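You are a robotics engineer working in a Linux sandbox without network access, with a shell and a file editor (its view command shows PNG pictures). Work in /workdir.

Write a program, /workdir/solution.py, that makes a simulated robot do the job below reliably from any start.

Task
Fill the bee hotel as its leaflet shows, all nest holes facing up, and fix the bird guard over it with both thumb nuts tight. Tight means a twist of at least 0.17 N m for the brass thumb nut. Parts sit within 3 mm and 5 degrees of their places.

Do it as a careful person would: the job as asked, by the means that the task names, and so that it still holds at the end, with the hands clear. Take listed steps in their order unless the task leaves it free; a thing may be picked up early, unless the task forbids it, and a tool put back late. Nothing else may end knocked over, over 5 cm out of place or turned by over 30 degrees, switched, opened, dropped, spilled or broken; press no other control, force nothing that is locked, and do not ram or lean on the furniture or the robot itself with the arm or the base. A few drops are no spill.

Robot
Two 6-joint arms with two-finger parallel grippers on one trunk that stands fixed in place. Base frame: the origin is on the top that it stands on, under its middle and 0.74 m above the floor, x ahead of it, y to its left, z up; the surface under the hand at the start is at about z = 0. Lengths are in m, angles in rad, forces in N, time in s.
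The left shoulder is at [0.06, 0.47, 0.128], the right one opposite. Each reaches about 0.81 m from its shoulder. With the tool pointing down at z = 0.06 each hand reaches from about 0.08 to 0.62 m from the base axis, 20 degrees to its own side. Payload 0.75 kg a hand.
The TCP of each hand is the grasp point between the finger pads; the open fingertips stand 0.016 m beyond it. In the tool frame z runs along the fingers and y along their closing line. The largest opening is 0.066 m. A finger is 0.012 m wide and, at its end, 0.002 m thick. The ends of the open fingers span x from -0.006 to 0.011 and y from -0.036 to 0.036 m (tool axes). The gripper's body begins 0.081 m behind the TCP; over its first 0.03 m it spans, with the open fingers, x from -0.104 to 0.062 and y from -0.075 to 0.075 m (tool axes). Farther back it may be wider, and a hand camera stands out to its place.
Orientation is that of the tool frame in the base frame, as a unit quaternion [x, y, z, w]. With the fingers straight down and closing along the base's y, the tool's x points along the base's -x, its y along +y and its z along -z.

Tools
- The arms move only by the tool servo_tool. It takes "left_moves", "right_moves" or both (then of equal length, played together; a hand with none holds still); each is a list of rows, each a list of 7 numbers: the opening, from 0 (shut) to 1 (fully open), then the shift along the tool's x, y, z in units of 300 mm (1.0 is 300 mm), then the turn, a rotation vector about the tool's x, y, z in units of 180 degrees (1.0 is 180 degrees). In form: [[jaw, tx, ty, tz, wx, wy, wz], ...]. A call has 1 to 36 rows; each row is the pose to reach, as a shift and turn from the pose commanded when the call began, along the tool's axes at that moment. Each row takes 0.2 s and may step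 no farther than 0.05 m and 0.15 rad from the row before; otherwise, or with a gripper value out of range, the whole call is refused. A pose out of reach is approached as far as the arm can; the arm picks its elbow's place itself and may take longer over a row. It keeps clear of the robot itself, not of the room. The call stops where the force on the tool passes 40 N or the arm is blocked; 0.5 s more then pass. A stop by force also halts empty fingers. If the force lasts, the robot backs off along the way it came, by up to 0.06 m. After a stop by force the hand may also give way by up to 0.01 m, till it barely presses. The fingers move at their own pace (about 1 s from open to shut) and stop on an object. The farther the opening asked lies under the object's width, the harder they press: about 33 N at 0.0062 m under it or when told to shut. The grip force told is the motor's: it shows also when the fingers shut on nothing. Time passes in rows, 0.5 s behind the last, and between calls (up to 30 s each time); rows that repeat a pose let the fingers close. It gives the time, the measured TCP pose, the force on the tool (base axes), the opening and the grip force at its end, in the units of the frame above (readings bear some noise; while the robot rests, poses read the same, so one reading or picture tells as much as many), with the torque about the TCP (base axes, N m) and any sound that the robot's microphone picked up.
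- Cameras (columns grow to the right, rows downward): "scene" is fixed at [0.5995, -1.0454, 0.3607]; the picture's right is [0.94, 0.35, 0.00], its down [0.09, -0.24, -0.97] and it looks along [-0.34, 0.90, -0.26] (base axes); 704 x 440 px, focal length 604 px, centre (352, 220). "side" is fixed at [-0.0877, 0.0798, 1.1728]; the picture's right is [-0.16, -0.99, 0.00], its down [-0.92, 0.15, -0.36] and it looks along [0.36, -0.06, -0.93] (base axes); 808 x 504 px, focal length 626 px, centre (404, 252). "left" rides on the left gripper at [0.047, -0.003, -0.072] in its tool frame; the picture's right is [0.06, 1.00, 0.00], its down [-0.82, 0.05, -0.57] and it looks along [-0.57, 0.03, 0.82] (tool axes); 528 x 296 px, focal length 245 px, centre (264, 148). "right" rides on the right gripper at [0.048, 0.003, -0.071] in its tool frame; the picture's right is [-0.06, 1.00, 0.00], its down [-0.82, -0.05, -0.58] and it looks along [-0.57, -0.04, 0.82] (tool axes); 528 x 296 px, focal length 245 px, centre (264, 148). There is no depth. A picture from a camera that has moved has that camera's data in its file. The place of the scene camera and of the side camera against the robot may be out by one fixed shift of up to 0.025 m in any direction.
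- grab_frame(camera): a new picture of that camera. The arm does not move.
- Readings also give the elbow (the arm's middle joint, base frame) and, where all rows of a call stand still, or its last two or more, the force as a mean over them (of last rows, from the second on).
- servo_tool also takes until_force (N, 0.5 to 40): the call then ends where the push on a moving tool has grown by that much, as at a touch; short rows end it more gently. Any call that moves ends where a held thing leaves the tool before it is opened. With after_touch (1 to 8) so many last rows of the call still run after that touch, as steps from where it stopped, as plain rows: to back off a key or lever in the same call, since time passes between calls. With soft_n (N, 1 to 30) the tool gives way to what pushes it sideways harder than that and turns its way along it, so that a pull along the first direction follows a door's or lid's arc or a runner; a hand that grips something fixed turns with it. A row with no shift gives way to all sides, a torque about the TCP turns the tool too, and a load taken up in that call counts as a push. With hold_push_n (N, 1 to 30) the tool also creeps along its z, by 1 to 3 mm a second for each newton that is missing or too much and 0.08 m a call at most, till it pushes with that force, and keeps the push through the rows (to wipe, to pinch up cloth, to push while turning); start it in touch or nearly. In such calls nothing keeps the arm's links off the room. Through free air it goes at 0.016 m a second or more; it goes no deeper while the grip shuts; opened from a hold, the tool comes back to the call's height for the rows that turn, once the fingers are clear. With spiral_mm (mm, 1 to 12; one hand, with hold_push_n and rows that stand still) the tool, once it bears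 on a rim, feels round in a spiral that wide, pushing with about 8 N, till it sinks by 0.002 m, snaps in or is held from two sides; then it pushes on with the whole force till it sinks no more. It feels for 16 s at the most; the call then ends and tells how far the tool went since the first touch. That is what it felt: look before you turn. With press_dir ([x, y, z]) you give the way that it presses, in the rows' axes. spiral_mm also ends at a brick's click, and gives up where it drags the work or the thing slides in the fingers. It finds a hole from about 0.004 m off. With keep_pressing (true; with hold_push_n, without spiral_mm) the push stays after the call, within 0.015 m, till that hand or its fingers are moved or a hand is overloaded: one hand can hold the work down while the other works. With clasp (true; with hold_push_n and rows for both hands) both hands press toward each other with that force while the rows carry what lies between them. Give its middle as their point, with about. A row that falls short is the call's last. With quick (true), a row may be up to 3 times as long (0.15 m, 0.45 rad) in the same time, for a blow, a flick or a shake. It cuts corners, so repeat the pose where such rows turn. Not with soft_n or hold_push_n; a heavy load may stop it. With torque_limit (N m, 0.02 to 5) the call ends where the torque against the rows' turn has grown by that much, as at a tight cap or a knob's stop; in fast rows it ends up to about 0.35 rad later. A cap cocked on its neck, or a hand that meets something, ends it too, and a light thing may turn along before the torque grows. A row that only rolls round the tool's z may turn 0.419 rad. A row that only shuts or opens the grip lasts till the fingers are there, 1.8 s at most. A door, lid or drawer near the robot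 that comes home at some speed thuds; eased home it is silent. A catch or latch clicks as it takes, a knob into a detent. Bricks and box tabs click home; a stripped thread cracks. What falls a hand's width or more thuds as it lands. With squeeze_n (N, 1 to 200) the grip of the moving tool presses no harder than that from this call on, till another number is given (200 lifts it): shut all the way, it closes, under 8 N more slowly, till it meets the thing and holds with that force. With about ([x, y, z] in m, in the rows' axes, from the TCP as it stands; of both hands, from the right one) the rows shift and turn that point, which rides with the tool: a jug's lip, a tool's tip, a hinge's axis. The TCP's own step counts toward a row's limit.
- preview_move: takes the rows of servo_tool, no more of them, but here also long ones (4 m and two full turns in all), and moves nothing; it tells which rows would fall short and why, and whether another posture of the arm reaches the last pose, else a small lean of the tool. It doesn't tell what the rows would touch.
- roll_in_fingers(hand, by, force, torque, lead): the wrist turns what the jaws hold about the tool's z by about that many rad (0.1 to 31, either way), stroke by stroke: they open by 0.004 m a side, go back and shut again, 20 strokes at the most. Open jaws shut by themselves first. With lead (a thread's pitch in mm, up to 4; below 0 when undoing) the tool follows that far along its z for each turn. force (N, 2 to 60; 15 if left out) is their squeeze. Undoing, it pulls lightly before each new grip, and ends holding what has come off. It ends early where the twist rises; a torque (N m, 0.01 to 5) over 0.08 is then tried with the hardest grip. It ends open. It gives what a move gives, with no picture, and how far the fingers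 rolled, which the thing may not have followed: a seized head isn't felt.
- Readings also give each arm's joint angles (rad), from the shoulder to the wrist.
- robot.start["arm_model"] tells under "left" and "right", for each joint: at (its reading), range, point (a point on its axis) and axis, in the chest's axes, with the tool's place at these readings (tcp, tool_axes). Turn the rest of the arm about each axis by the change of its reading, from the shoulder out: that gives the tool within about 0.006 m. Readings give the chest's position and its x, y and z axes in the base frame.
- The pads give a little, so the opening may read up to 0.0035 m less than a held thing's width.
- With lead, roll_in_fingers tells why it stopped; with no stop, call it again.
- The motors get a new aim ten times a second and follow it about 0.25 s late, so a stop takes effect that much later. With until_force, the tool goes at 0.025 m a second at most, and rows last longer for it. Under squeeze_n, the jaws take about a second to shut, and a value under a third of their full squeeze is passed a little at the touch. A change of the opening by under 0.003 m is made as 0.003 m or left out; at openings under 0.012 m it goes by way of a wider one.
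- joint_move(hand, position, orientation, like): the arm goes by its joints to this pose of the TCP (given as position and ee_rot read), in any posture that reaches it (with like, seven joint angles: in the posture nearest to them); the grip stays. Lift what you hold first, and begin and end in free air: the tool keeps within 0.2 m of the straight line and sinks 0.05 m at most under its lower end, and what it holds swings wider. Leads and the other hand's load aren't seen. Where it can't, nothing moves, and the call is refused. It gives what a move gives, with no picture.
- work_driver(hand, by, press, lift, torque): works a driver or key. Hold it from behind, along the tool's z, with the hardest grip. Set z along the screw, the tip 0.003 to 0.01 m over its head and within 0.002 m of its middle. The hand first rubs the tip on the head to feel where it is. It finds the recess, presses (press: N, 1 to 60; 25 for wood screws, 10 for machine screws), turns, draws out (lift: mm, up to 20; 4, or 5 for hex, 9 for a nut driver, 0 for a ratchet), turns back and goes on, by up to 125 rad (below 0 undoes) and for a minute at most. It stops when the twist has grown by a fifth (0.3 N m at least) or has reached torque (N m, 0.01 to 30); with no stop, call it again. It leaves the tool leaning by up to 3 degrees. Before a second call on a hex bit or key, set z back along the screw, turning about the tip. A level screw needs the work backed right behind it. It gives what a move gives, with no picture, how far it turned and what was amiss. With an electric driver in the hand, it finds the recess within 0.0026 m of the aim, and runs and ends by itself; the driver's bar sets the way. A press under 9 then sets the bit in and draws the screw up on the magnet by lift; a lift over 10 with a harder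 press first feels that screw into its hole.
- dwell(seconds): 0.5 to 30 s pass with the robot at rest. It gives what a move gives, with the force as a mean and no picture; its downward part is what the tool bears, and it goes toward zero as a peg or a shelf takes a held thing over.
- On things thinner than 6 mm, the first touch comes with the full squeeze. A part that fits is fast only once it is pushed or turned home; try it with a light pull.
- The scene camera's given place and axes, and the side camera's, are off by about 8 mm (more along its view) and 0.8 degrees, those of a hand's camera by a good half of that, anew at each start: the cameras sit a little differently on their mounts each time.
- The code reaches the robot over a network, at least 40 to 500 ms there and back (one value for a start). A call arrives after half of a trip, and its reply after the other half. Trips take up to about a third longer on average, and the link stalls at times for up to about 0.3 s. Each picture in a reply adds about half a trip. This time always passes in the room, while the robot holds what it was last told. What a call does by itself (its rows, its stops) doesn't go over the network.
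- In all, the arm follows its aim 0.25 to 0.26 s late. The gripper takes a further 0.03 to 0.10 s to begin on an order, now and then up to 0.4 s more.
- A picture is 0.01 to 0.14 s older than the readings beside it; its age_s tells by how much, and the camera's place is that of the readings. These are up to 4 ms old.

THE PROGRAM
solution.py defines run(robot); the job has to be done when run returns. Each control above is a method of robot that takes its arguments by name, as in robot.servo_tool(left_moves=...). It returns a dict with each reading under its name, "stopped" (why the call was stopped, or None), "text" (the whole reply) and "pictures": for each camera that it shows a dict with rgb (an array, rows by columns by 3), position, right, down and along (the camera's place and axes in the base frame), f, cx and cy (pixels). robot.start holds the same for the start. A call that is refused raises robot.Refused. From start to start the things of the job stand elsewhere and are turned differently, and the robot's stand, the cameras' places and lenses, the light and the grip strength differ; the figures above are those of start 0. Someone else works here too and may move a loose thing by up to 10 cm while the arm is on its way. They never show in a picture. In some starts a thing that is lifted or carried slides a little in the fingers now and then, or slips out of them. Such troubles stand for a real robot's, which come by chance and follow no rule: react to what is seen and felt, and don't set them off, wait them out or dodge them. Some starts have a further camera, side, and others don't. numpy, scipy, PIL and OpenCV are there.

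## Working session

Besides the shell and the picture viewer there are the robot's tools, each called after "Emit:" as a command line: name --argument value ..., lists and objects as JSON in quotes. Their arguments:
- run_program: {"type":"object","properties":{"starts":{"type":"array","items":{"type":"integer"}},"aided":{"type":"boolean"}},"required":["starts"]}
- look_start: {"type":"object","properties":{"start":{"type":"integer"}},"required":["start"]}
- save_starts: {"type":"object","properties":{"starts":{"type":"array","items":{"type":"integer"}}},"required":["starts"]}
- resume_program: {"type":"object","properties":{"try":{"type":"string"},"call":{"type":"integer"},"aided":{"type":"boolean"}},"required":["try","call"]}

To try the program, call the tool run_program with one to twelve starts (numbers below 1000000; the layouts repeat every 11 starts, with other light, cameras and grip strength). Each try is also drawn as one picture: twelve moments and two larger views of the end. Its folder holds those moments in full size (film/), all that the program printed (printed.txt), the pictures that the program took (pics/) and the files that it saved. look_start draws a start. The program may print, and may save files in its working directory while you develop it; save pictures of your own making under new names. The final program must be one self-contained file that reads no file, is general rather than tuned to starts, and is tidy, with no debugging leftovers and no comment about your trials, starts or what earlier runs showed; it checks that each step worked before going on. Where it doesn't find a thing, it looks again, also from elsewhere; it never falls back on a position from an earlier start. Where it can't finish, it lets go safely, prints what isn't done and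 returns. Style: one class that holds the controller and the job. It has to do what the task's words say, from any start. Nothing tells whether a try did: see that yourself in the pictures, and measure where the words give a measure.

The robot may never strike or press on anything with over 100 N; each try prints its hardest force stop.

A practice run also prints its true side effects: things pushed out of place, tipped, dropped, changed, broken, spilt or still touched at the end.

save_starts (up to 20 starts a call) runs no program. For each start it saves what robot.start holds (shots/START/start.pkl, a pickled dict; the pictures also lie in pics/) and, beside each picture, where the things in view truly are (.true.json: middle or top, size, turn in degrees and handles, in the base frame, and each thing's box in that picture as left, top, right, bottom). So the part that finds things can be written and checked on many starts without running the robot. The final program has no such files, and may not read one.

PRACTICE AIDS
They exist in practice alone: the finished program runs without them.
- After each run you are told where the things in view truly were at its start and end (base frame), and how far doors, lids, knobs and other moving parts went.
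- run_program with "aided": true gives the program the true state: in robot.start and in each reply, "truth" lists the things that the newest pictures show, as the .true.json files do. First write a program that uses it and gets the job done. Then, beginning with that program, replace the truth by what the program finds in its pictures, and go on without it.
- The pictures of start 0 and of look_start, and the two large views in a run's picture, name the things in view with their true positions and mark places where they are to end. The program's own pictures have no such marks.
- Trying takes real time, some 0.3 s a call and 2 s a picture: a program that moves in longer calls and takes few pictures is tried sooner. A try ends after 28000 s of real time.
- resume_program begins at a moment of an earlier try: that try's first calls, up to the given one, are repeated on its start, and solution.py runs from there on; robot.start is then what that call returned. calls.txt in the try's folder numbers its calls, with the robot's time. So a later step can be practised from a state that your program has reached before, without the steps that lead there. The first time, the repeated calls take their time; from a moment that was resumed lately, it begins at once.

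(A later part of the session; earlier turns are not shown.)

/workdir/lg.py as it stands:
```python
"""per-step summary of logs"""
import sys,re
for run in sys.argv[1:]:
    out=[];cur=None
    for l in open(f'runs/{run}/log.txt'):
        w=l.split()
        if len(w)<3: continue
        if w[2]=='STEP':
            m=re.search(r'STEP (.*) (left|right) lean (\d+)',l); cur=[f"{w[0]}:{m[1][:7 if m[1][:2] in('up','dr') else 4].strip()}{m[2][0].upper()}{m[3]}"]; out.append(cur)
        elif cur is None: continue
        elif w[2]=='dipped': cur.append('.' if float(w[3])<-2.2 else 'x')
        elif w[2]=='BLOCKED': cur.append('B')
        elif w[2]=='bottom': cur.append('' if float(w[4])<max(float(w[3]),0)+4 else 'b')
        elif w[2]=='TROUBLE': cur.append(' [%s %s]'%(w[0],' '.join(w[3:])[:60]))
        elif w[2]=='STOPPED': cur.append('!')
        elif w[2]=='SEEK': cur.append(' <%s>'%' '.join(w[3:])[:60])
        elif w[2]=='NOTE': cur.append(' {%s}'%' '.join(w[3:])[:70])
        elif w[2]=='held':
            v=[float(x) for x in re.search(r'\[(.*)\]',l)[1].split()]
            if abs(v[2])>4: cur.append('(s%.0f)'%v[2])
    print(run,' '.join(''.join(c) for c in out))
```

Emit:
run_program --starts '[27,28,29,30,36,37]'

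```text
start 27: the program ran to its end; ended at 1805 s after 1096 calls; force stops 0; side effects: none; picture: runs/024_start27/film.png
truly, at the start (base frame, m): bee hotel case middle [0.266, 0.047, 0.069], turned 6.0 degrees; long divider middle [0.25, 0.341, 0.03], turned -85.0 degrees; short divider middle [0.407, -0.165, 0.03], turned -122.0 degrees; short divider middle [0.341, -0.319, 0.03], turned -72.0 degrees; drilled oak block middle [0.233, -0.368, 0.04], turned -5.0 degrees; tube holder middle [0.495, -0.132, 0.038], turned 28.0 degrees; drilled birch log middle [0.674, -0.132, 0.04], turned -141.0 degrees; bamboo bundle middle [0.456, 0.103, 0.04], turned 85.0 degrees; drilled blue block middle [0.39, -0.456, 0.04], turned 180.0 degrees; reed bundle middle [0.525, -0.317, 0.04], turned -10.0 degrees; card nest tube middle [0.271, -0.166, 0.047], turned -92.0 degrees; card nest tube middle [0.27, -0.208, 0.047], turned -92.0 degrees; card nest tube middle [0.269, -0.25, 0.047], turned -92.0 degrees; card nest tube middle [0.268, -0.292, 0.047], turned -92.0 degrees; lacewing loft middle [0.325, 0.296, 0.042], turned -95.0 degrees; bird guard middle [0.445, 0.309, 0.01], turned -91.0 degrees
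truly, at the end (base frame, m): bee hotel case middle [0.262, 0.05, 0.069], turned 8.0 degrees; long divider middle [0.268, 0.012, 0.042], turned -172.0 degrees; short divider middle [0.235, 0.007, 0.042], turned -82.0 degrees; short divider middle [0.299, 0.016, 0.042], turned -82.0 degrees; drilled oak block middle [0.208, -0.03, 0.052], turned 8.0 degrees; tube holder middle [0.271, -0.02, 0.05], turned 99.0 degrees; drilled birch log middle [0.334, -0.011, 0.052], turned -49.0 degrees; bamboo bundle middle [0.2, 0.033, 0.052], turned 67.0 degrees; drilled blue block middle [0.262, 0.042, 0.052], turned -82.0 degrees; reed bundle middle [0.328, 0.051, 0.052], turned 70.0 degrees; card nest tube middle [0.257, -0.009, 0.07], turned -35.0 degrees; card nest tube middle [0.261, -0.035, 0.07], turned -72.0 degrees; card nest tube middle [0.282, -0.006, 0.07], turned -70.0 degrees; card nest tube middle [0.286, -0.03, 0.07], turned -91.0 degrees; lacewing loft middle [0.252, 0.117, 0.054], turned 8.0 degrees; bird guard middle [0.267, 0.011, 0.126], turned -172.0 degrees
Setback with the reed bundle in the case: the reed bundle is not where it was.

start 28: the program ran to its end; ended at 1917 s after 1005 calls; force stops 0; side effects: none; picture: runs/024_start28/film.png
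truly, at the start (base frame, m): bee hotel case middle [0.357, 0.043, 0.069], turned -176.0 degrees; long divider middle [0.213, 0.278, 0.03], turned -68.0 degrees; short divider middle [0.382, -0.198, 0.03], turned -81.0 degrees; short divider middle [0.294, -0.409, 0.03], turned -85.0 degrees; drilled oak block middle [0.474, -0.214, 0.04], turned -27.0 degrees; tube holder middle [0.598, -0.103, 0.038], turned 18.0 degrees; drilled birch log middle [0.567, -0.015, 0.04], turned 17.0 degrees; bamboo bundle middle [0.125, -0.168, 0.04], turned 62.0 degrees; drilled blue block middle [0.652, -0.26, 0.04], turned 35.0 degrees; reed bundle middle [0.386, -0.473, 0.04], turned -25.0 degrees; card nest tube middle [0.247, -0.159, 0.047], turned -96.0 degrees; card nest tube middle [0.242, -0.201, 0.047], turned -96.0 degrees; card nest tube middle [0.238, -0.243, 0.047], turned -96.0 degrees; card nest tube middle [0.234, -0.285, 0.047], turned -96.0 degrees; lacewing loft middle [0.343, 0.308, 0.042], turned -87.0 degrees; bird guard middle [0.462, 0.313, 0.01], turned 88.0 degrees
truly, at the end (base frame, m): bee hotel case middle [0.355, 0.049, 0.069], turned -176.0 degrees; long divider middle [0.352, 0.087, 0.042], turned 4.0 degrees; short divider middle [0.384, 0.09, 0.042], turned -86.0 degrees; short divider middle [0.32, 0.085, 0.042], turned -85.0 degrees; drilled oak block middle [0.413, 0.124, 0.052], turned 94.0 degrees; tube holder middle [0.35, 0.12, 0.05], turned 94.0 degrees; drilled birch log middle [0.286, 0.114, 0.052], turned 4.0 degrees; bamboo bundle middle [0.417, 0.06, 0.052], turned 123.0 degrees; drilled blue block middle [0.354, 0.055, 0.052], turned 94.0 degrees; reed bundle middle [0.292, 0.05, 0.052], turned 65.0 degrees; card nest tube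 middle [0.364, 0.108, 0.07], turned -67.0 degrees; card nest tube middle [0.362, 0.133, 0.07], turned -68.0 degrees; card nest tube middle [0.337, 0.131, 0.07], turned -49.0 degrees; card nest tube middle [0.339, 0.107, 0.07], turned -40.0 degrees; lacewing loft middle [0.359, -0.019, 0.054], turned -176.0 degrees; bird guard middle [0.352, 0.087, 0.126], turned 4.0 degrees
Setback with the bamboo bundle in the case: the bamboo bundle is not where it was.

start 29: the program ran to its end; ended at 2064 s after 1023 calls; force stops 0; side effects: none; picture: runs/024_start29/film.png
truly, at the start (base frame, m): bee hotel case middle [0.363, 0.065, 0.069], turned -84.0 degrees; long divider middle [0.257, 0.37, 0.03], turned -89.0 degrees; short divider middle [0.35, -0.219, 0.03], turned -89.0 degrees; short divider middle [0.319, -0.36, 0.03], turned -90.0 degrees; drilled oak block middle [0.627, -0.299, 0.04], turned -108.0 degrees; tube holder middle [0.405, -0.224, 0.038], turned -165.0 degrees; drilled birch log middle [0.405, -0.128, 0.04], turned 16.0 degrees; bamboo bundle middle [0.107, -0.069, 0.04], turned 139.0 degrees; drilled blue block middle [0.606, -0.143, 0.04], turned -70.0 degrees; reed bundle middle [0.537, -0.344, 0.04], turned 164.0 degrees; card nest tube middle [0.23, -0.161, 0.047], turned -70.0 degrees; card nest tube middle [0.244, -0.201, 0.047], turned -70.0 degrees; card nest tube middle [0.258, -0.24, 0.047], turned -70.0 degrees; card nest tube middle [0.273, -0.28, 0.047], turned -70.0 degrees; lacewing loft middle [0.146, 0.128, 0.042], turned -82.0 degrees; bird guard middle [0.377, 0.359, 0.01], turned 98.0 degrees
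truly, at the end (base frame, m): bee hotel case middle [0.359, 0.068, 0.069], turned -85.0 degrees; long divider middle [0.321, 0.065, 0.042], turned -85.0 degrees; short divider middle [0.323, 0.033, 0.042], turned 5.0 degrees; short divider middle [0.318, 0.097, 0.042], turned -175.0 degrees; drilled oak block middle [0.284, 0.126, 0.052], turned 5.0 degrees; tube holder middle [0.289, 0.063, 0.05], turned -177.0 degrees; drilled birch log middle [0.294, -0.001, 0.052], turned 36.0 degrees; bamboo bundle middle [0.346, 0.131, 0.052], turned 154.0 degrees; drilled blue block middle [0.352, 0.067, 0.052], turned 5.0 degrees; reed bundle middle [0.357, 0.003, 0.052], turned -144.0 degrees; card nest tube middle [0.277, 0.05, 0.07], turned -76.0 degrees; card nest tube middle [0.302, 0.051, 0.07], turned 84.0 degrees; card nest tube middle [0.275, 0.075, 0.07], turned -52.0 degrees; card nest tube middle [0.301, 0.076, 0.07], turned -46.0 degrees; lacewing loft middle [0.427, 0.073, 0.054], turned -85.0 degrees; bird guard middle [0.32, 0.065, 0.126], turned 95.0 degrees
Setback with the tube in the holder: the tube has swung too far in the fingers.

start 30: the program ran to its end; ended at 1473 s after 861 calls; force stops 0; side effects: none; picture: runs/024_start30/film.png
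truly, at the start (base frame, m): bee hotel case middle [0.36, 0.009, 0.069], turned -90.0 degrees; long divider middle [0.187, 0.16, 0.03], turned -94.0 degrees; short divider middle [0.306, -0.215, 0.03], turned -92.0 degrees; short divider middle [0.341, -0.397, 0.03], turned -114.0 degrees; drilled oak block middle [0.626, -0.176, 0.04], turned -152.0 degrees; tube holder middle [0.679, -0.307, 0.038], turned 43.0 degrees; drilled birch log middle [0.095, -0.135, 0.04], turned 0.0 degrees; bamboo bundle middle [0.462, -0.328, 0.04], turned 74.0 degrees; drilled blue block middle [0.53, -0.14, 0.04], turned 167.0 degrees; reed bundle middle [0.539, -0.351, 0.04], turned 89.0 degrees; card nest tube middle [0.249, -0.195, 0.047], turned -85.0 degrees; card nest tube middle [0.252, -0.237, 0.047], turned -85.0 degrees; card nest tube middle [0.256, -0.279, 0.047], turned -85.0 degrees; card nest tube middle [0.26, -0.321, 0.047], turned -85.0 degrees; lacewing loft middle [0.097, 0.165, 0.042], turned 93.0 degrees; bird guard middle [0.402, 0.317, 0.01], turned 116.0 degrees
truly, at the end (base frame, m): bee hotel case middle [0.355, 0.012, 0.069], turned -91.0 degrees; long divider middle [0.317, 0.013, 0.042], turned -91.0 degrees; short divider middle [0.316, -0.02, 0.042], turned -1.0 degrees; short divider middle [0.318, 0.045, 0.042], turned -1.0 degrees; drilled oak block middle [0.287, 0.077, 0.052], turned -91.0 degrees; tube holder middle [0.286, 0.014, 0.05], turned 90.0 degrees; drilled birch log middle [0.285, -0.051, 0.052], turned -32.0 degrees; bamboo bundle middle [0.351, 0.075, 0.052], turned 90.0 degrees; drilled blue block middle [0.349, 0.012, 0.052], turned 179.0 degrees; reed bundle middle [0.348, -0.052, 0.052], turned 150.0 degrees; card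 nest tube middle [0.299, 0.002, 0.07], turned -72.0 degrees; card nest tube middle [0.273, 0.026, 0.07], turned -63.0 degrees; card nest tube middle [0.298, 0.026, 0.07], turned -55.0 degrees; card nest tube middle [0.273, 0.001, 0.07], turned -56.0 degrees; lacewing loft middle [0.424, 0.01, 0.054], turned -91.0 degrees; bird guard middle [0.315, 0.012, 0.126], turned 89.0 degrees

start 36: the program ran to its end; ended at 2217 s after 1197 calls; force stops 0; side effects: none; picture: runs/024_start36/film.png
truly, at the start (base frame, m): bee hotel case middle [0.359, 0.109, 0.069], turned -91.0 degrees; long divider middle [0.272, 0.354, 0.03], turned -111.0 degrees; short divider middle [0.372, -0.143, 0.03], turned -89.0 degrees; short divider middle [0.318, -0.294, 0.03], turned -89.0 degrees; drilled oak block middle [0.391, -0.446, 0.04], turned 92.0 degrees; tube holder middle [0.547, -0.378, 0.038], turned 178.0 degrees; drilled birch log middle [0.374, -0.339, 0.04], turned 11.0 degrees; bamboo bundle middle [0.455, -0.169, 0.04], turned 147.0 degrees; drilled blue block middle [0.573, -0.184, 0.04], turned -125.0 degrees; reed bundle middle [0.097, -0.253, 0.04], turned 124.0 degrees; card nest tube middle [0.27, -0.114, 0.047], turned -99.0 degrees; card nest tube middle [0.264, -0.156, 0.047], turned -99.0 degrees; card nest tube middle [0.257, -0.197, 0.047], turned -99.0 degrees; card nest tube middle [0.251, -0.239, 0.047], turned -99.0 degrees; lacewing loft middle [0.162, 0.194, 0.042], turned 98.0 degrees; bird guard middle [0.406, 0.408, 0.01], turned -98.0 degrees
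truly, at the end (base frame, m): bee hotel case middle [0.354, 0.118, 0.069], turned -92.0 degrees; long divider middle [0.315, 0.119, 0.042], turned -92.0 degrees; short divider middle [0.316, 0.151, 0.042], turned -3.0 degrees; short divider middle [0.314, 0.087, 0.042], turned -2.0 degrees; drilled oak block middle [0.285, 0.184, 0.052], turned 87.0 degrees; tube holder middle [0.284, 0.122, 0.05], turned -92.0 degrees; drilled birch log middle [0.281, 0.057, 0.052], turned 25.0 degrees; bamboo bundle middle [0.349, 0.18, 0.052], turned -152.0 degrees; drilled blue block middle [0.347, 0.118, 0.052], turned -92.0 degrees; reed bundle middle [0.345, 0.055, 0.052], turned 147.0 degrees; card nest tube middle [0.297, 0.134, 0.07], turned -103.0 degrees; card nest tube middle [0.272, 0.135, 0.07], turned -59.0 degrees; card nest tube middle [0.296, 0.109, 0.07], turned -82.0 degrees; card nest tube middle [0.271, 0.11, 0.07], turned -82.0 degrees; lacewing loft middle [0.421, 0.112, 0.054], turned -93.0 degrees; bird guard middle [0.314, 0.119, 0.126], turned -92.0 degrees
Setback with the reed bundle in the case: the reed bundle is not where it was.

start 37: the program ran to its end; ended at 2506 s after 1433 calls; force stops 0; side effects: none; picture: runs/024_start37/film.png
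truly, at the start (base frame, m): bee hotel case middle [0.351, 0.089, 0.069], turned -7.0 degrees; long divider middle [0.213, 0.382, 0.03], turned -74.0 degrees; short divider middle [0.366, -0.129, 0.03], turned -80.0 degrees; short divider middle [0.325, -0.197, 0.03], turned -90.0 degrees; drilled oak block middle [0.435, -0.145, 0.04], turned 36.0 degrees; tube holder middle [0.472, -0.447, 0.038], turned 8.0 degrees; drilled birch log middle [0.617, -0.204, 0.04], turned -22.0 degrees; bamboo bundle middle [0.145, -0.092, 0.04], turned -132.0 degrees; drilled blue block middle [0.619, 0.06, 0.04], turned -21.0 degrees; reed bundle middle [0.474, -0.295, 0.04], turned 114.0 degrees; card nest tube middle [0.236, -0.144, 0.047], turned -80.0 degrees; card nest tube middle [0.244, -0.185, 0.047], turned -80.0 degrees; card nest tube middle [0.251, -0.226, 0.047], turned -80.0 degrees; card nest tube middle [0.259, -0.268, 0.047], turned -80.0 degrees; lacewing loft middle [0.327, 0.34, 0.042], turned -85.0 degrees; bird guard middle [0.45, 0.385, 0.01], turned -90.0 degrees
truly, at the end (base frame, m): bee hotel case middle [0.351, 0.098, 0.069], turned -4.0 degrees; long divider middle [0.349, 0.06, 0.042], turned 176.0 degrees; short divider middle [0.316, 0.062, 0.042], turned 86.0 degrees; short divider middle [0.381, 0.057, 0.042], turned 86.0 degrees; drilled oak block middle [0.282, 0.031, 0.052], turned 86.0 degrees; tube holder middle [0.347, 0.029, 0.05], turned 86.0 degrees; drilled birch log middle [0.41, 0.023, 0.052], turned -6.0 degrees; bamboo bundle middle [0.285, 0.096, 0.052], turned -127.0 degrees; drilled blue block middle [0.351, 0.091, 0.052], turned -94.0 degrees; reed bundle middle [0.414, 0.086, 0.052], turned 116.0 degrees; card nest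 tube middle [0.334, 0.018, 0.07], turned -84.0 degrees; card nest tube middle [0.336, 0.042, 0.07], turned -94.0 degrees; card nest tube middle [0.361, 0.04, 0.07], turned -57.0 degrees; card nest tube middle [0.359, 0.016, 0.07], turned -83.0 degrees; lacewing loft middle [0.356, 0.165, 0.054], turned -4.0 degrees; bird guard middle [0.348, 0.059, 0.126], turned 176.0 degrees
Setback with the reed bundle in the case: the reed bundle slipped out of the fingers.
Setback with the reed bundle in the case: the reed bundle slipped out of the fingers.
Setback with the nut tight on its stud: the nut slipped out of the fingers.
```

```bash
cd /workdir && python lg.py 024_start{27,28,29,30,36,37}
```

```text
024_start27 73:longL10. 106:shorR20. 139:shorR10. 176:loftL0. 215:bambL0. 245:blueR10. 279:reedR20 [286 the reed bundle is not where it was] <[('reed bundle', 0.84, 1374, array([ 511., -414., 41.]), 1)]> 304:reedR20. 337:oakR0. 367:tubeR10. 397:bircR35. 428:tubeR0.B.B(s9).B. 499:tubeR10. 528:tubeR0. 561:tubeR10xxxxxxx. 656:guarL10. 685:nutR0. 715:screR0 {twist 0.05 n 16 idle 0.05} {twist 0.04 n 16 idle 0.05} {twist 0.20 n 16 idle 0.05} {twist 0.19 n 16 idle 0.05} {twist 0.27 n 16 idle 0.05} 929:nutL10xx. 975:screL1 {twist 0.29 n 5 idle 0.05}
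024_start28 73:longL0. 105:shorR28. 136:shorR20. 171:loftL20. 207:bambL20 [214 the bamboo bundle is not where it was] <[('bamboo bundle', 0.79, 1007, array([ 197., -119., 40.]), 0> 236:bambL20. 268:blueR28. 300:reedR20. 334:oakR0 352:oakL0. 386:tubeR28 410:tubeL0. 440:bircL35. 471:tubeL28. 501:tubeL35. 531:tubeR35. 563:tubeR28. 599:guarL0. 628:nutR0 654:nutL10. 683:screL1! {twist 0.23 n 16 idle 0.05} {twist 0.27 n 16 idle 0.05} {twist 0.26 n 16 idle 0.05} 855:nutR20. 881:screL0! {twist 0.29 n 16 idle 0.04}
024_start29 73:longL0(s-6). 112:shorR35. 154:shorR20x. 200:loftL10. 236:bambL0. 269:blueR28. 304:reedR10. 337:oakR28. 374:tubeR20. 405:bircR0. 436:tubeR10. 470:tubeR10 [490 the tube has swung too far in the fingers] <[('tube', 0.83, 345, array([ 551., -300., 44.]), 0)]> 519:tubeR10. 552:tubeR20. 584:tubeR20. 612:guarL0. 642:nutR42x. 684:screL0 {twist 0.04 n 16 idle 0.07}! {twist 0.23 n 16 idle 0.07} {twist 0.31 n 3 idle 0.07} 847:nutR10xxxx. 907:screR0! {twist 0.29 n 7 idle 0.06}
024_start30 73:longL10(s-5). 114:shorR20. 149:shorR20. 184:loftL20. 226:bambR28. 260:blueR20. 291:reedR10. 322:oakR28. 351:tubeR28(s-5). 381:bircR0. 411:tubeR10. 442:tubeR10. 471:tubeR10. 502:tubeR10. 533:guarL10. 563:nutL28. 588:screL0 {twist 0.02 n 16 idle 0.06}! {twist 0.31 n 7 idle 0.06} 720:nutR0. 747:screR0! {twist 0.29 n 8 idle 0.06}
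024_start36 73:longL0. 107:shorL28. 142:shorR0 162:shorL10. 200:loftL10x. 243:bambR0 262:bambL0. 294:blueR35. 326:reedR20 [333 the reed bundle is not where it was] <[('reed bundle', 0.88, 1843, array([ 48., -271., 40.]), 0)]> 359:reedR20. 392:oakR42. 429:tubeR28. 461:bircR20. 494:tubeL20. 524:tubeL28xx. 579:tubeR28. 611:tubeR28. 642:guarL0. 673:nutL10. 702:screL0 {twist 0.00 n 16 idle 0.06} {twist 0.00 n 16 idle 0.06}! {twist 0.30 n 5 idle 0.06} 855:nutR20xxxxxxxxxxxx. 1002:screL0 {twist 0.04 n 16 idle 0.05} {twist 0.04 n 16 idle 0.06} {twist 0.02 n 16 idle 0.06}! {twist 0.29 n 9 idle 0.06}
024_start37 73:longL10. 107:shorR20. 140:shorR20xx. 193:loftL0. 229:bambL10. 258:blueL42. 289:reedR35! [304 the reed bundle slipped out of the fingers] <[('reed bundle', 0.75, 1458, array([ 498., -235., 24.]), 90)> <[('reed bundle', 0.79, 3101, array([ 498., -235., 24.]), 90)> 343:up reedR0 <[('reed bundle', 0.81, 1663, array([152., 27., 23.]), 90)]> 387:up reedL40! [395 the reed bundle slipped out of the fingers] <[('reed bundle', 0.75, 1841, array([154., 26., 23.]), 90)]> 419:up reedL40(s-6) <[('reed bundle', 0.81, 1905, array([100., 149., 39.]), 0)]> 460:reedL10(s-5). 495:oakR10. 525:tubeR20. 555:bircR28. 586:tubeR10. 620:tubeR20. 650:tubeR20. 682:tubeR20. 711:guarL10. 741:nutR20! [761 the nut slipped out of the fingers] <[('nut', 0.8, 347, array([ 179., -201., 6.]), 1)]> 788:nutR20. 815:screL0 {twist 0.26 n 16 idle 0.05} {twist 0.24 n 16 idle 0.05} {twist 0.26 n 16 idle 0.05} 983:nutL28xxxxxx. 1055:screL10 {twist 0.03 n 16 idle 0.07} {twist 0.04 n 16 idle 0.07}! {twist 0.24 n 16 idle 0.07} {twist 0.24 n 16 idle 0.07} {twist 0.25 n 16 idle 0.07}
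```

```bash
cd /workdir && cat seg.sh; awk '$1>=855 && $1<=1002' runs/024_start36/log.txt | grep -v "~" | grep -E "dipped|held|sight case|STEP|bottom" | cut -c1-150 | head -70; echo; awk '$1>=983 && $1<=1055' runs/024_start37/log.txt | grep -E "dipped|STEP|bottom" | cut -c1-150; echo;  awk '$1>=847 && $1<=907' runs/024_start29/log.txt | grep -E "dipped|STEP|bottom" | cut -c1-150;  awk '$1>=561 && $1<=656' runs/024_start27/log.txt | grep -E "dipped|STEP|bottom" | cut -c1-150
```

```text
awk -v a=$2 -v b=$3 '$1>=a && $1<=b' runs/$1/log.txt | grep -E "${4:-dipped|STEP|bottom|BLOCKED|down}" | cut -c1-140 | sed 's/  */ /g; s/\[ /[/g'
855 1610   sight case match 0.84 n 378 [-0.01  0.17  0.27  0.13  0.06 -0.04]
855 1610 STEP nut right lean 20 cost 1.3 goal [0.32 0.02 0.13]
870 1640   held match 0.55/0.64 n 64 [-0.57 -2.12  0.01 -8.39  2.29 -0.04] gap 23.30
872 1645   held match 0.71/0.87 n 69 [-0.57 -1.94  1.01 -8.37  2.29 -0.08] gap 23.30
872 1645   sight case match 0.88 n 226 [ 1.29  0.23  0.61 -0.05  0.01 -0.03]
874 1648   held match 0.73/0.75 n 68 [-0.06 -0.2   0.81 -0.25  0.38 -0.31] gap 23.30
874 1648   sight case match 0.81 n 218 [ 2.87 -0.95 -1.5   0.01  0.1  -0.19]
887 1676   held match 0.68/0.73 n 66 [ 0.08  0.03 -0.04  0.07  0.07 -0.08] gap 23.30
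887 1676   dipped 3.27 [ 0.24 -0.08  0.19  0.15 -0.56]
890 1679   held match 0.74/0.86 n 72 [-0.07  0.13 -0.51 -0.19 -0.03  0.07] gap 23.30
890 1679   sight case match 0.91 n 225 [-2.2   1.13  0.1   0.13 -0.1   0.1 ]
898 1696   held match 0.69/0.75 n 70 [ 0.11  0.07 -0.25 -0.06 -0.05  0.08] gap 23.30
898 1696   dipped 1.05 [ 0.82  0.29 -0.01 -0.02 -0.21]
901 1699   held match 0.80/0.77 n 70 [ 0.01 -0.19  0.56 -0.12 -0.1   0.13] gap 23.30
901 1699   sight case match 0.91 n 203 [ 0.1  -0.46 -0.71 -0.05  0.03 -0.23]
904 1704   held match 0.72/0.78 n 69 [-0.09  0.23 -0.44  0.07 -0.   -0.03] gap 23.30
904 1704   dipped 1.88 [ 0.03 -0.55  0.42  0.04 -0.32]
907 1707   held match 0.76/0.73 n 68 [-0.08 -0.1   0.05 -0.25 -0.08  0.14] gap 23.30
907 1707   sight case match 0.88 n 220 [ 0.04 -0.09 -0.39 -0.1   0.06 -0.03]
916 1726   held match 0.75/0.75 n 56 [-0.04 -0.03  0.25 -0.4   0.65 -0.53] gap 23.30
916 1726   dipped 2.35 [ 0.8   2.08 -0.19  0.7  -1.03]
919 1730   held match 0.60/0.69 n 61 [ 0.08 -0.49  0.26 -1.78  0.39  0.07] gap 23.30
919 1730   sight case match 0.96 n 209 [-0.3   0.48 -0.06 -0.01  0.03  0.06]
922 1734   held match 0.81/0.72 n 52 [-0.02 -0.23  0.11 -1.28  0.47 -0.12] gap 23.30
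922 1734   dipped 2.04 [ 0.62 -0.02 -0.92  0.57 -0.36]
925 1738   held match 0.80/0.80 n 65 [-0.02  0.15  0.06  0.73 -0.06 -0.11] gap 23.30
925 1738   sight case match 0.95 n 224 [ 0.25  0.04  0.07  0.05 -0.03  0.09]
928 1742   held match 0.84/0.75 n 55 [ 0.06 -0.13  0.57 -0.32 -0.31  0.35] gap 23.30
928 1742   dipped 2.32 [-0.32  0.01  0.1  -0.24  0.06]
931 1746   held match 0.84/0.83 n 56 [ 0.05 -0.07  0.06 -0.39 -0.21  0.29] gap 23.30
931 1746   sight case match 0.94 n 217 [-0.16 -0.15  0.04  0.11  0.01 -0.07]
938 1759   held match 0.73/0.69 n 52 [ 0.01  0.14 -0.4   0.29  0.05 -0.12] gap 23.30
938 1759   dipped 1.52 [ 0.03 -1.42  0.51 -0.04 -0.42]
941 1763   held match 0.82/0.84 n 57 [ 0.04 -0.    0.15  0.26  0.06 -0.11] gap 23.30
941 1763   sight case match 0.95 n 217 [ 0.18  0.32  0.03  0.07 -0.05  0.01]
950 1782   held match 0.76/0.77 n 51 [ 0.02  0.04  0.18  0.5  -0.1  -0.03] gap 23.30
950 1782   dipped 2.41 [ 0.88  2.55  0.77 -0.   -0.52]
953 1785   held match 0.74/0.75 n 57 [-0.05  0.05  0.23  0.34 -0.07 -0.02] gap 23.30
953 1785   sight case match 0.95 n 207 [-0.12 -0.02 -0.19 -0.03  0.   -0.01]
962 1804   held match 0.66/0.64 n 53 [-0.03  0.15  0.6  -0.26  0.09 -0.02] gap 23.30
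962 1804   dipped 2.59 [ 1.47  0.07  0.34  0.13 -0.5 ]
965 1807   held match 0.70/0.68 n 53 [ 0.03  0.02 -0.21  0.25  0.33 -0.36] gap 23.30
965 1807   sight case match 0.90 n 210 [ 0.1  -0.18 -0.4  -0.08  0.06 -0.06]
971 1819   held match 0.75/0.69 n 57 [-0.05  0.06  0.41 -0.16  0.41 -0.34] gap 23.30
971 1819   dipped 2.82 [-0.31  1.67  0.08  0.23 -0.56]
974 1822   held match 0.75/0.70 n 57 [ 0.05  0.04  0.07  0.18 -0.3   0.24] gap 23.30
974 1822   sight case match 0.93 n 226 [-0.28  0.03  0.11  0.04 -0.04  0.12]
978 1829   held match 0.68/0.67 n 58 [-0.16 -0.03  0.02 -0.37  0.    0.07] gap 23.30
978 1829   dipped 2.03 [-1.17 -0.48 -0.22 -0.03 -0.22]
981 1833   held match 0.69/0.66 n 51 [ 0.1  -0.07  0.06 -0.25  0.12 -0.05] gap 23.30
981 1833   sight case match 0.94 n 221 [ 0.11  0.21 -0.14  0.05 -0.06 -0.09]
985 1840   held match 0.68/0.78 n 58 [-0.16 -0.15  0.15 -0.42  0.84 -0.67] gap 23.30
985 1840   dipped 2.54 [ 1.72  0.8  -0.1   0.93 -1.  ]
988 1843   held match 0.75/0.66 n 75 [-0.16 -0.13  0.11 -0.34  0.62 -0.49] gap 23.30
988 1843   sight case match 0.90 n 228 [ 0.24 -0.15  0.   -0.03 -0.07  0.07]
997 1862   held match 0.58/0.68 n 63 [ 0.26  0.75 -0.83  2.84 -0.71  0.15] gap 23.30
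997 1862   dipped -5.59 [-0.86 -1.58  2.66 -0.25 -0.12]
999 1864   held match 0.72/0.65 n 58 [ 0.29  0.94 -0.22  1.19 -0.17 -0.07] gap 23.30
999 1864   bottom -1.50 0.30
1002 1867   sight case match 0.83 n 254 [ 0.08 -0.32 -0.09  0.07  0.05  0.04]
1002 1867 STEP screw left lean 0 2.85

983 1807 STEP nut left lean 28 cost 2.2 goal [0.45 0.04 0.13]
1007 1849   dipped -0.33 [ 0.    0.06 -0.05  0.16  0.22]
1014 1858   dipped -0.80 [0.12 0.43 0.33 0.06 0.28]
1020 1865   dipped -0.56 [ 0.03  0.21  0.47 -0.17 -0.04]
1027 1874   dipped -0.74 [ 0.09  1.49  0.18 -0.01  0.22]
1034 1884   dipped -0.39 [ 0.66  0.57  0.23 -0.05  0.04]
1041 1893   dipped -0.44 [-0.49  0.88  0.11 -0.04  0.19]
1050 1907   dipped -4.41 [ 0.18 -0.86  0.73 -0.38 -0.33]
1052 1908   bottom -1.50 -0.20
1055 1912 STEP screw left lean 10 0.50

847 1687 STEP nut right lean 10 cost 0.8 goal [ 0.34 -0.03  0.13]
874 1746   dipped -0.94 [ 0.36  0.13 -0.37 -0.04 -0.06]
882 1759   dipped -0.76 [-0.24 -0.89  0.22  0.64 -0.07]
888 1768   dipped -1.11 [-0.62  0.57 -0.25  0.16 -0.08]
894 1777   dipped -1.34 [ 0.63 -0.5   1.62  3.32  0.01]
902 1790   dipped -6.83 [-0.38  0.   -0.55  0.53  0.02]
904 1793   bottom -1.50 0.86
907 1796 STEP screw right lean 0 2.85
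561 917 STEP tube right lean 10 cost 0.7 goal [ 0.26 -0.04  0.03]
585 962   dipped -1.43 [-0.42  0.17  0.15  0.28  0.24]
596 980   dipped -0.43 [-0.41 -0.37  0.08  0.9   1.04]
607 997   dipped -0.49 [ 0.79 -0.49  0.39  0.3  -0.24]
615 1009   dipped -0.69 [-0.96  0.49  0.24  0.19  0.06]
622 1018   dipped -0.70 [ 1.05  0.75  1.25  0.82 -0.4 ]
633 1036   dipped -0.81 [-0.6  -0.4   0.19  0.06 -0.2 ]
640 1045   dipped -1.14 [ 3.18 -2.23 -1.44 -1.54 -0.32]
648 1056   dipped -4.99 [-0.96  1.95  0.23  0.2  -0.26]
653 1062   bottom 18.50 18.83
656 1065 STEP guard left lean 10 cost 0.3 goal [0.27 0.01 0.12]
```

```bash
cd /workdir && awk '$1>=715 && $1<=929' runs/024_start27/log.txt | grep -E "  nut |NOTE|twists|turned" | cut -c1-170
```

```text
721 1180   nut 4.93 [-103.34   -0.65] [265.98   7.89] 5.31
726 1192 ~  turned -1.43 0.04 1.01
727 1195 ~  turned 0.00 -0.03 1.49
728 1198 ~  turned 1.43 0.07 2.58
729 1201 ~  turned 2.85 0.05 2.15
737 1214   nut 4.08 [-103.28   -0.6 ] [265.35   6.05] 5.88
740 1221 ~  turned -1.43 0.09 0.97
741 1224 ~  turned 0.00 0.02 2.49
742 1227 ~  turned 1.43 0.03 3.05
747 1233   nut 4.38 [-102.91   -0.34] [264.94   4.89] 6.39
767 1252 NOTE twist 0.05 n 16 idle 0.05
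767 1252   twists [ 0.01 -0.02 -0.02  0.02  0.07  0.04  0.02  0.    0.04  0.03  0.03  0.03  0.01 -0.   -0.02  0.03]
771 1258   nut 3.26 [-103.39   -0.6 ] [265.21   4.32] 6.56
774 1265 ~  turned -1.43 0.02 0.43
775 1268 ~  turned 0.00 0.05 2.36
776 1271 ~  turned 1.43 0.07 3.04
781 1277   nut 3.76 [-103.1    -0.33] [264.75   3.64] 6.91
801 1296 NOTE twist 0.04 n 16 idle 0.05
801 1296   twists [-0.03  0.01  0.04  0.06  0.01  0.04  0.04  0.03  0.03  0.02 -0.02  0.05  0.01  0.02 -0.03  0.  ]
805 1302   nut 2.41 [-103.36   -0.65] [264.9   3.5] 7.02
808 1309 ~  turned -1.43 0.05 0.57
809 1312 ~  turned 0.00 0.07 1.71
810 1315 ~  turned 1.43 0.07 2.25
811 1317 ~  turned 2.85 0.06 0.27
819 1331   nut 1.51 [-103.34   -0.75] [263.78   3.74] 6.55
824 1342 ~  turned -1.43 0.05 0.58
825 1345 ~  turned 0.00 0.02 1.86
826 1348 ~  turned 1.43 0.09 2.30
827 1351 ~  turned 2.85 0.03 0.13
835 1364   nut 0.54 [-103.47   -0.65] [263.16   4.38] 6.25
838 1371 ~  turned -1.43 -0.01 0.40
839 1374 ~  turned 0.00 0.05 2.04
840 1377 ~  turned 1.43 0.09 2.97
841 1380 ~  turned 2.85 0.03 0.50
849 1394   nut -0.33 [-103.31   -0.79] [262.37   4.64] 6.03
852 1401 ~  turned -1.43 0.02 0.75
853 1404 ~  turned 0.00 0.07 0.83
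854 1406 ~  turned 1.43 0.10 1.30
855 1409 ~  turned 2.85 0.19 0.55
861 1418   nut -0.35 [-103.1    -0.01] [261.74   5.02] 5.77
881 1437 NOTE twist 0.20 n 16 idle 0.05
881 1437   twists [0.19 0.21 0.15 0.16 0.12 0.1  0.09 0.09 0.04 0.01 0.01 0.1  0.14 0.16 0.22 0.23]
883 1438   nut -0.50 [-103.03    0.06] [261.54   5.22] 5.85
904 1459 NOTE twist 0.19 n 16 idle 0.05
904 1459   twists [0.2  0.21 0.15 0.15 0.13 0.14 0.11 0.1  0.03 0.04 0.03 0.01 0.06 0.1  0.15 0.22]
906 1460   nut -0.63 [-103.14   -0.01] [261.59   4.82] 5.71
928 1483 NOTE twist 0.27 n 16 idle 0.05
928 1483   twists [0.29 0.27 0.24 0.2  0.17 0.18 0.1  0.12 0.09 0.07 0.02 0.   0.09 0.07 0.18 0.18]
929 1483   nut -0.06 [-102.89    0.1 ] [261.72   4.83] 5.66
```

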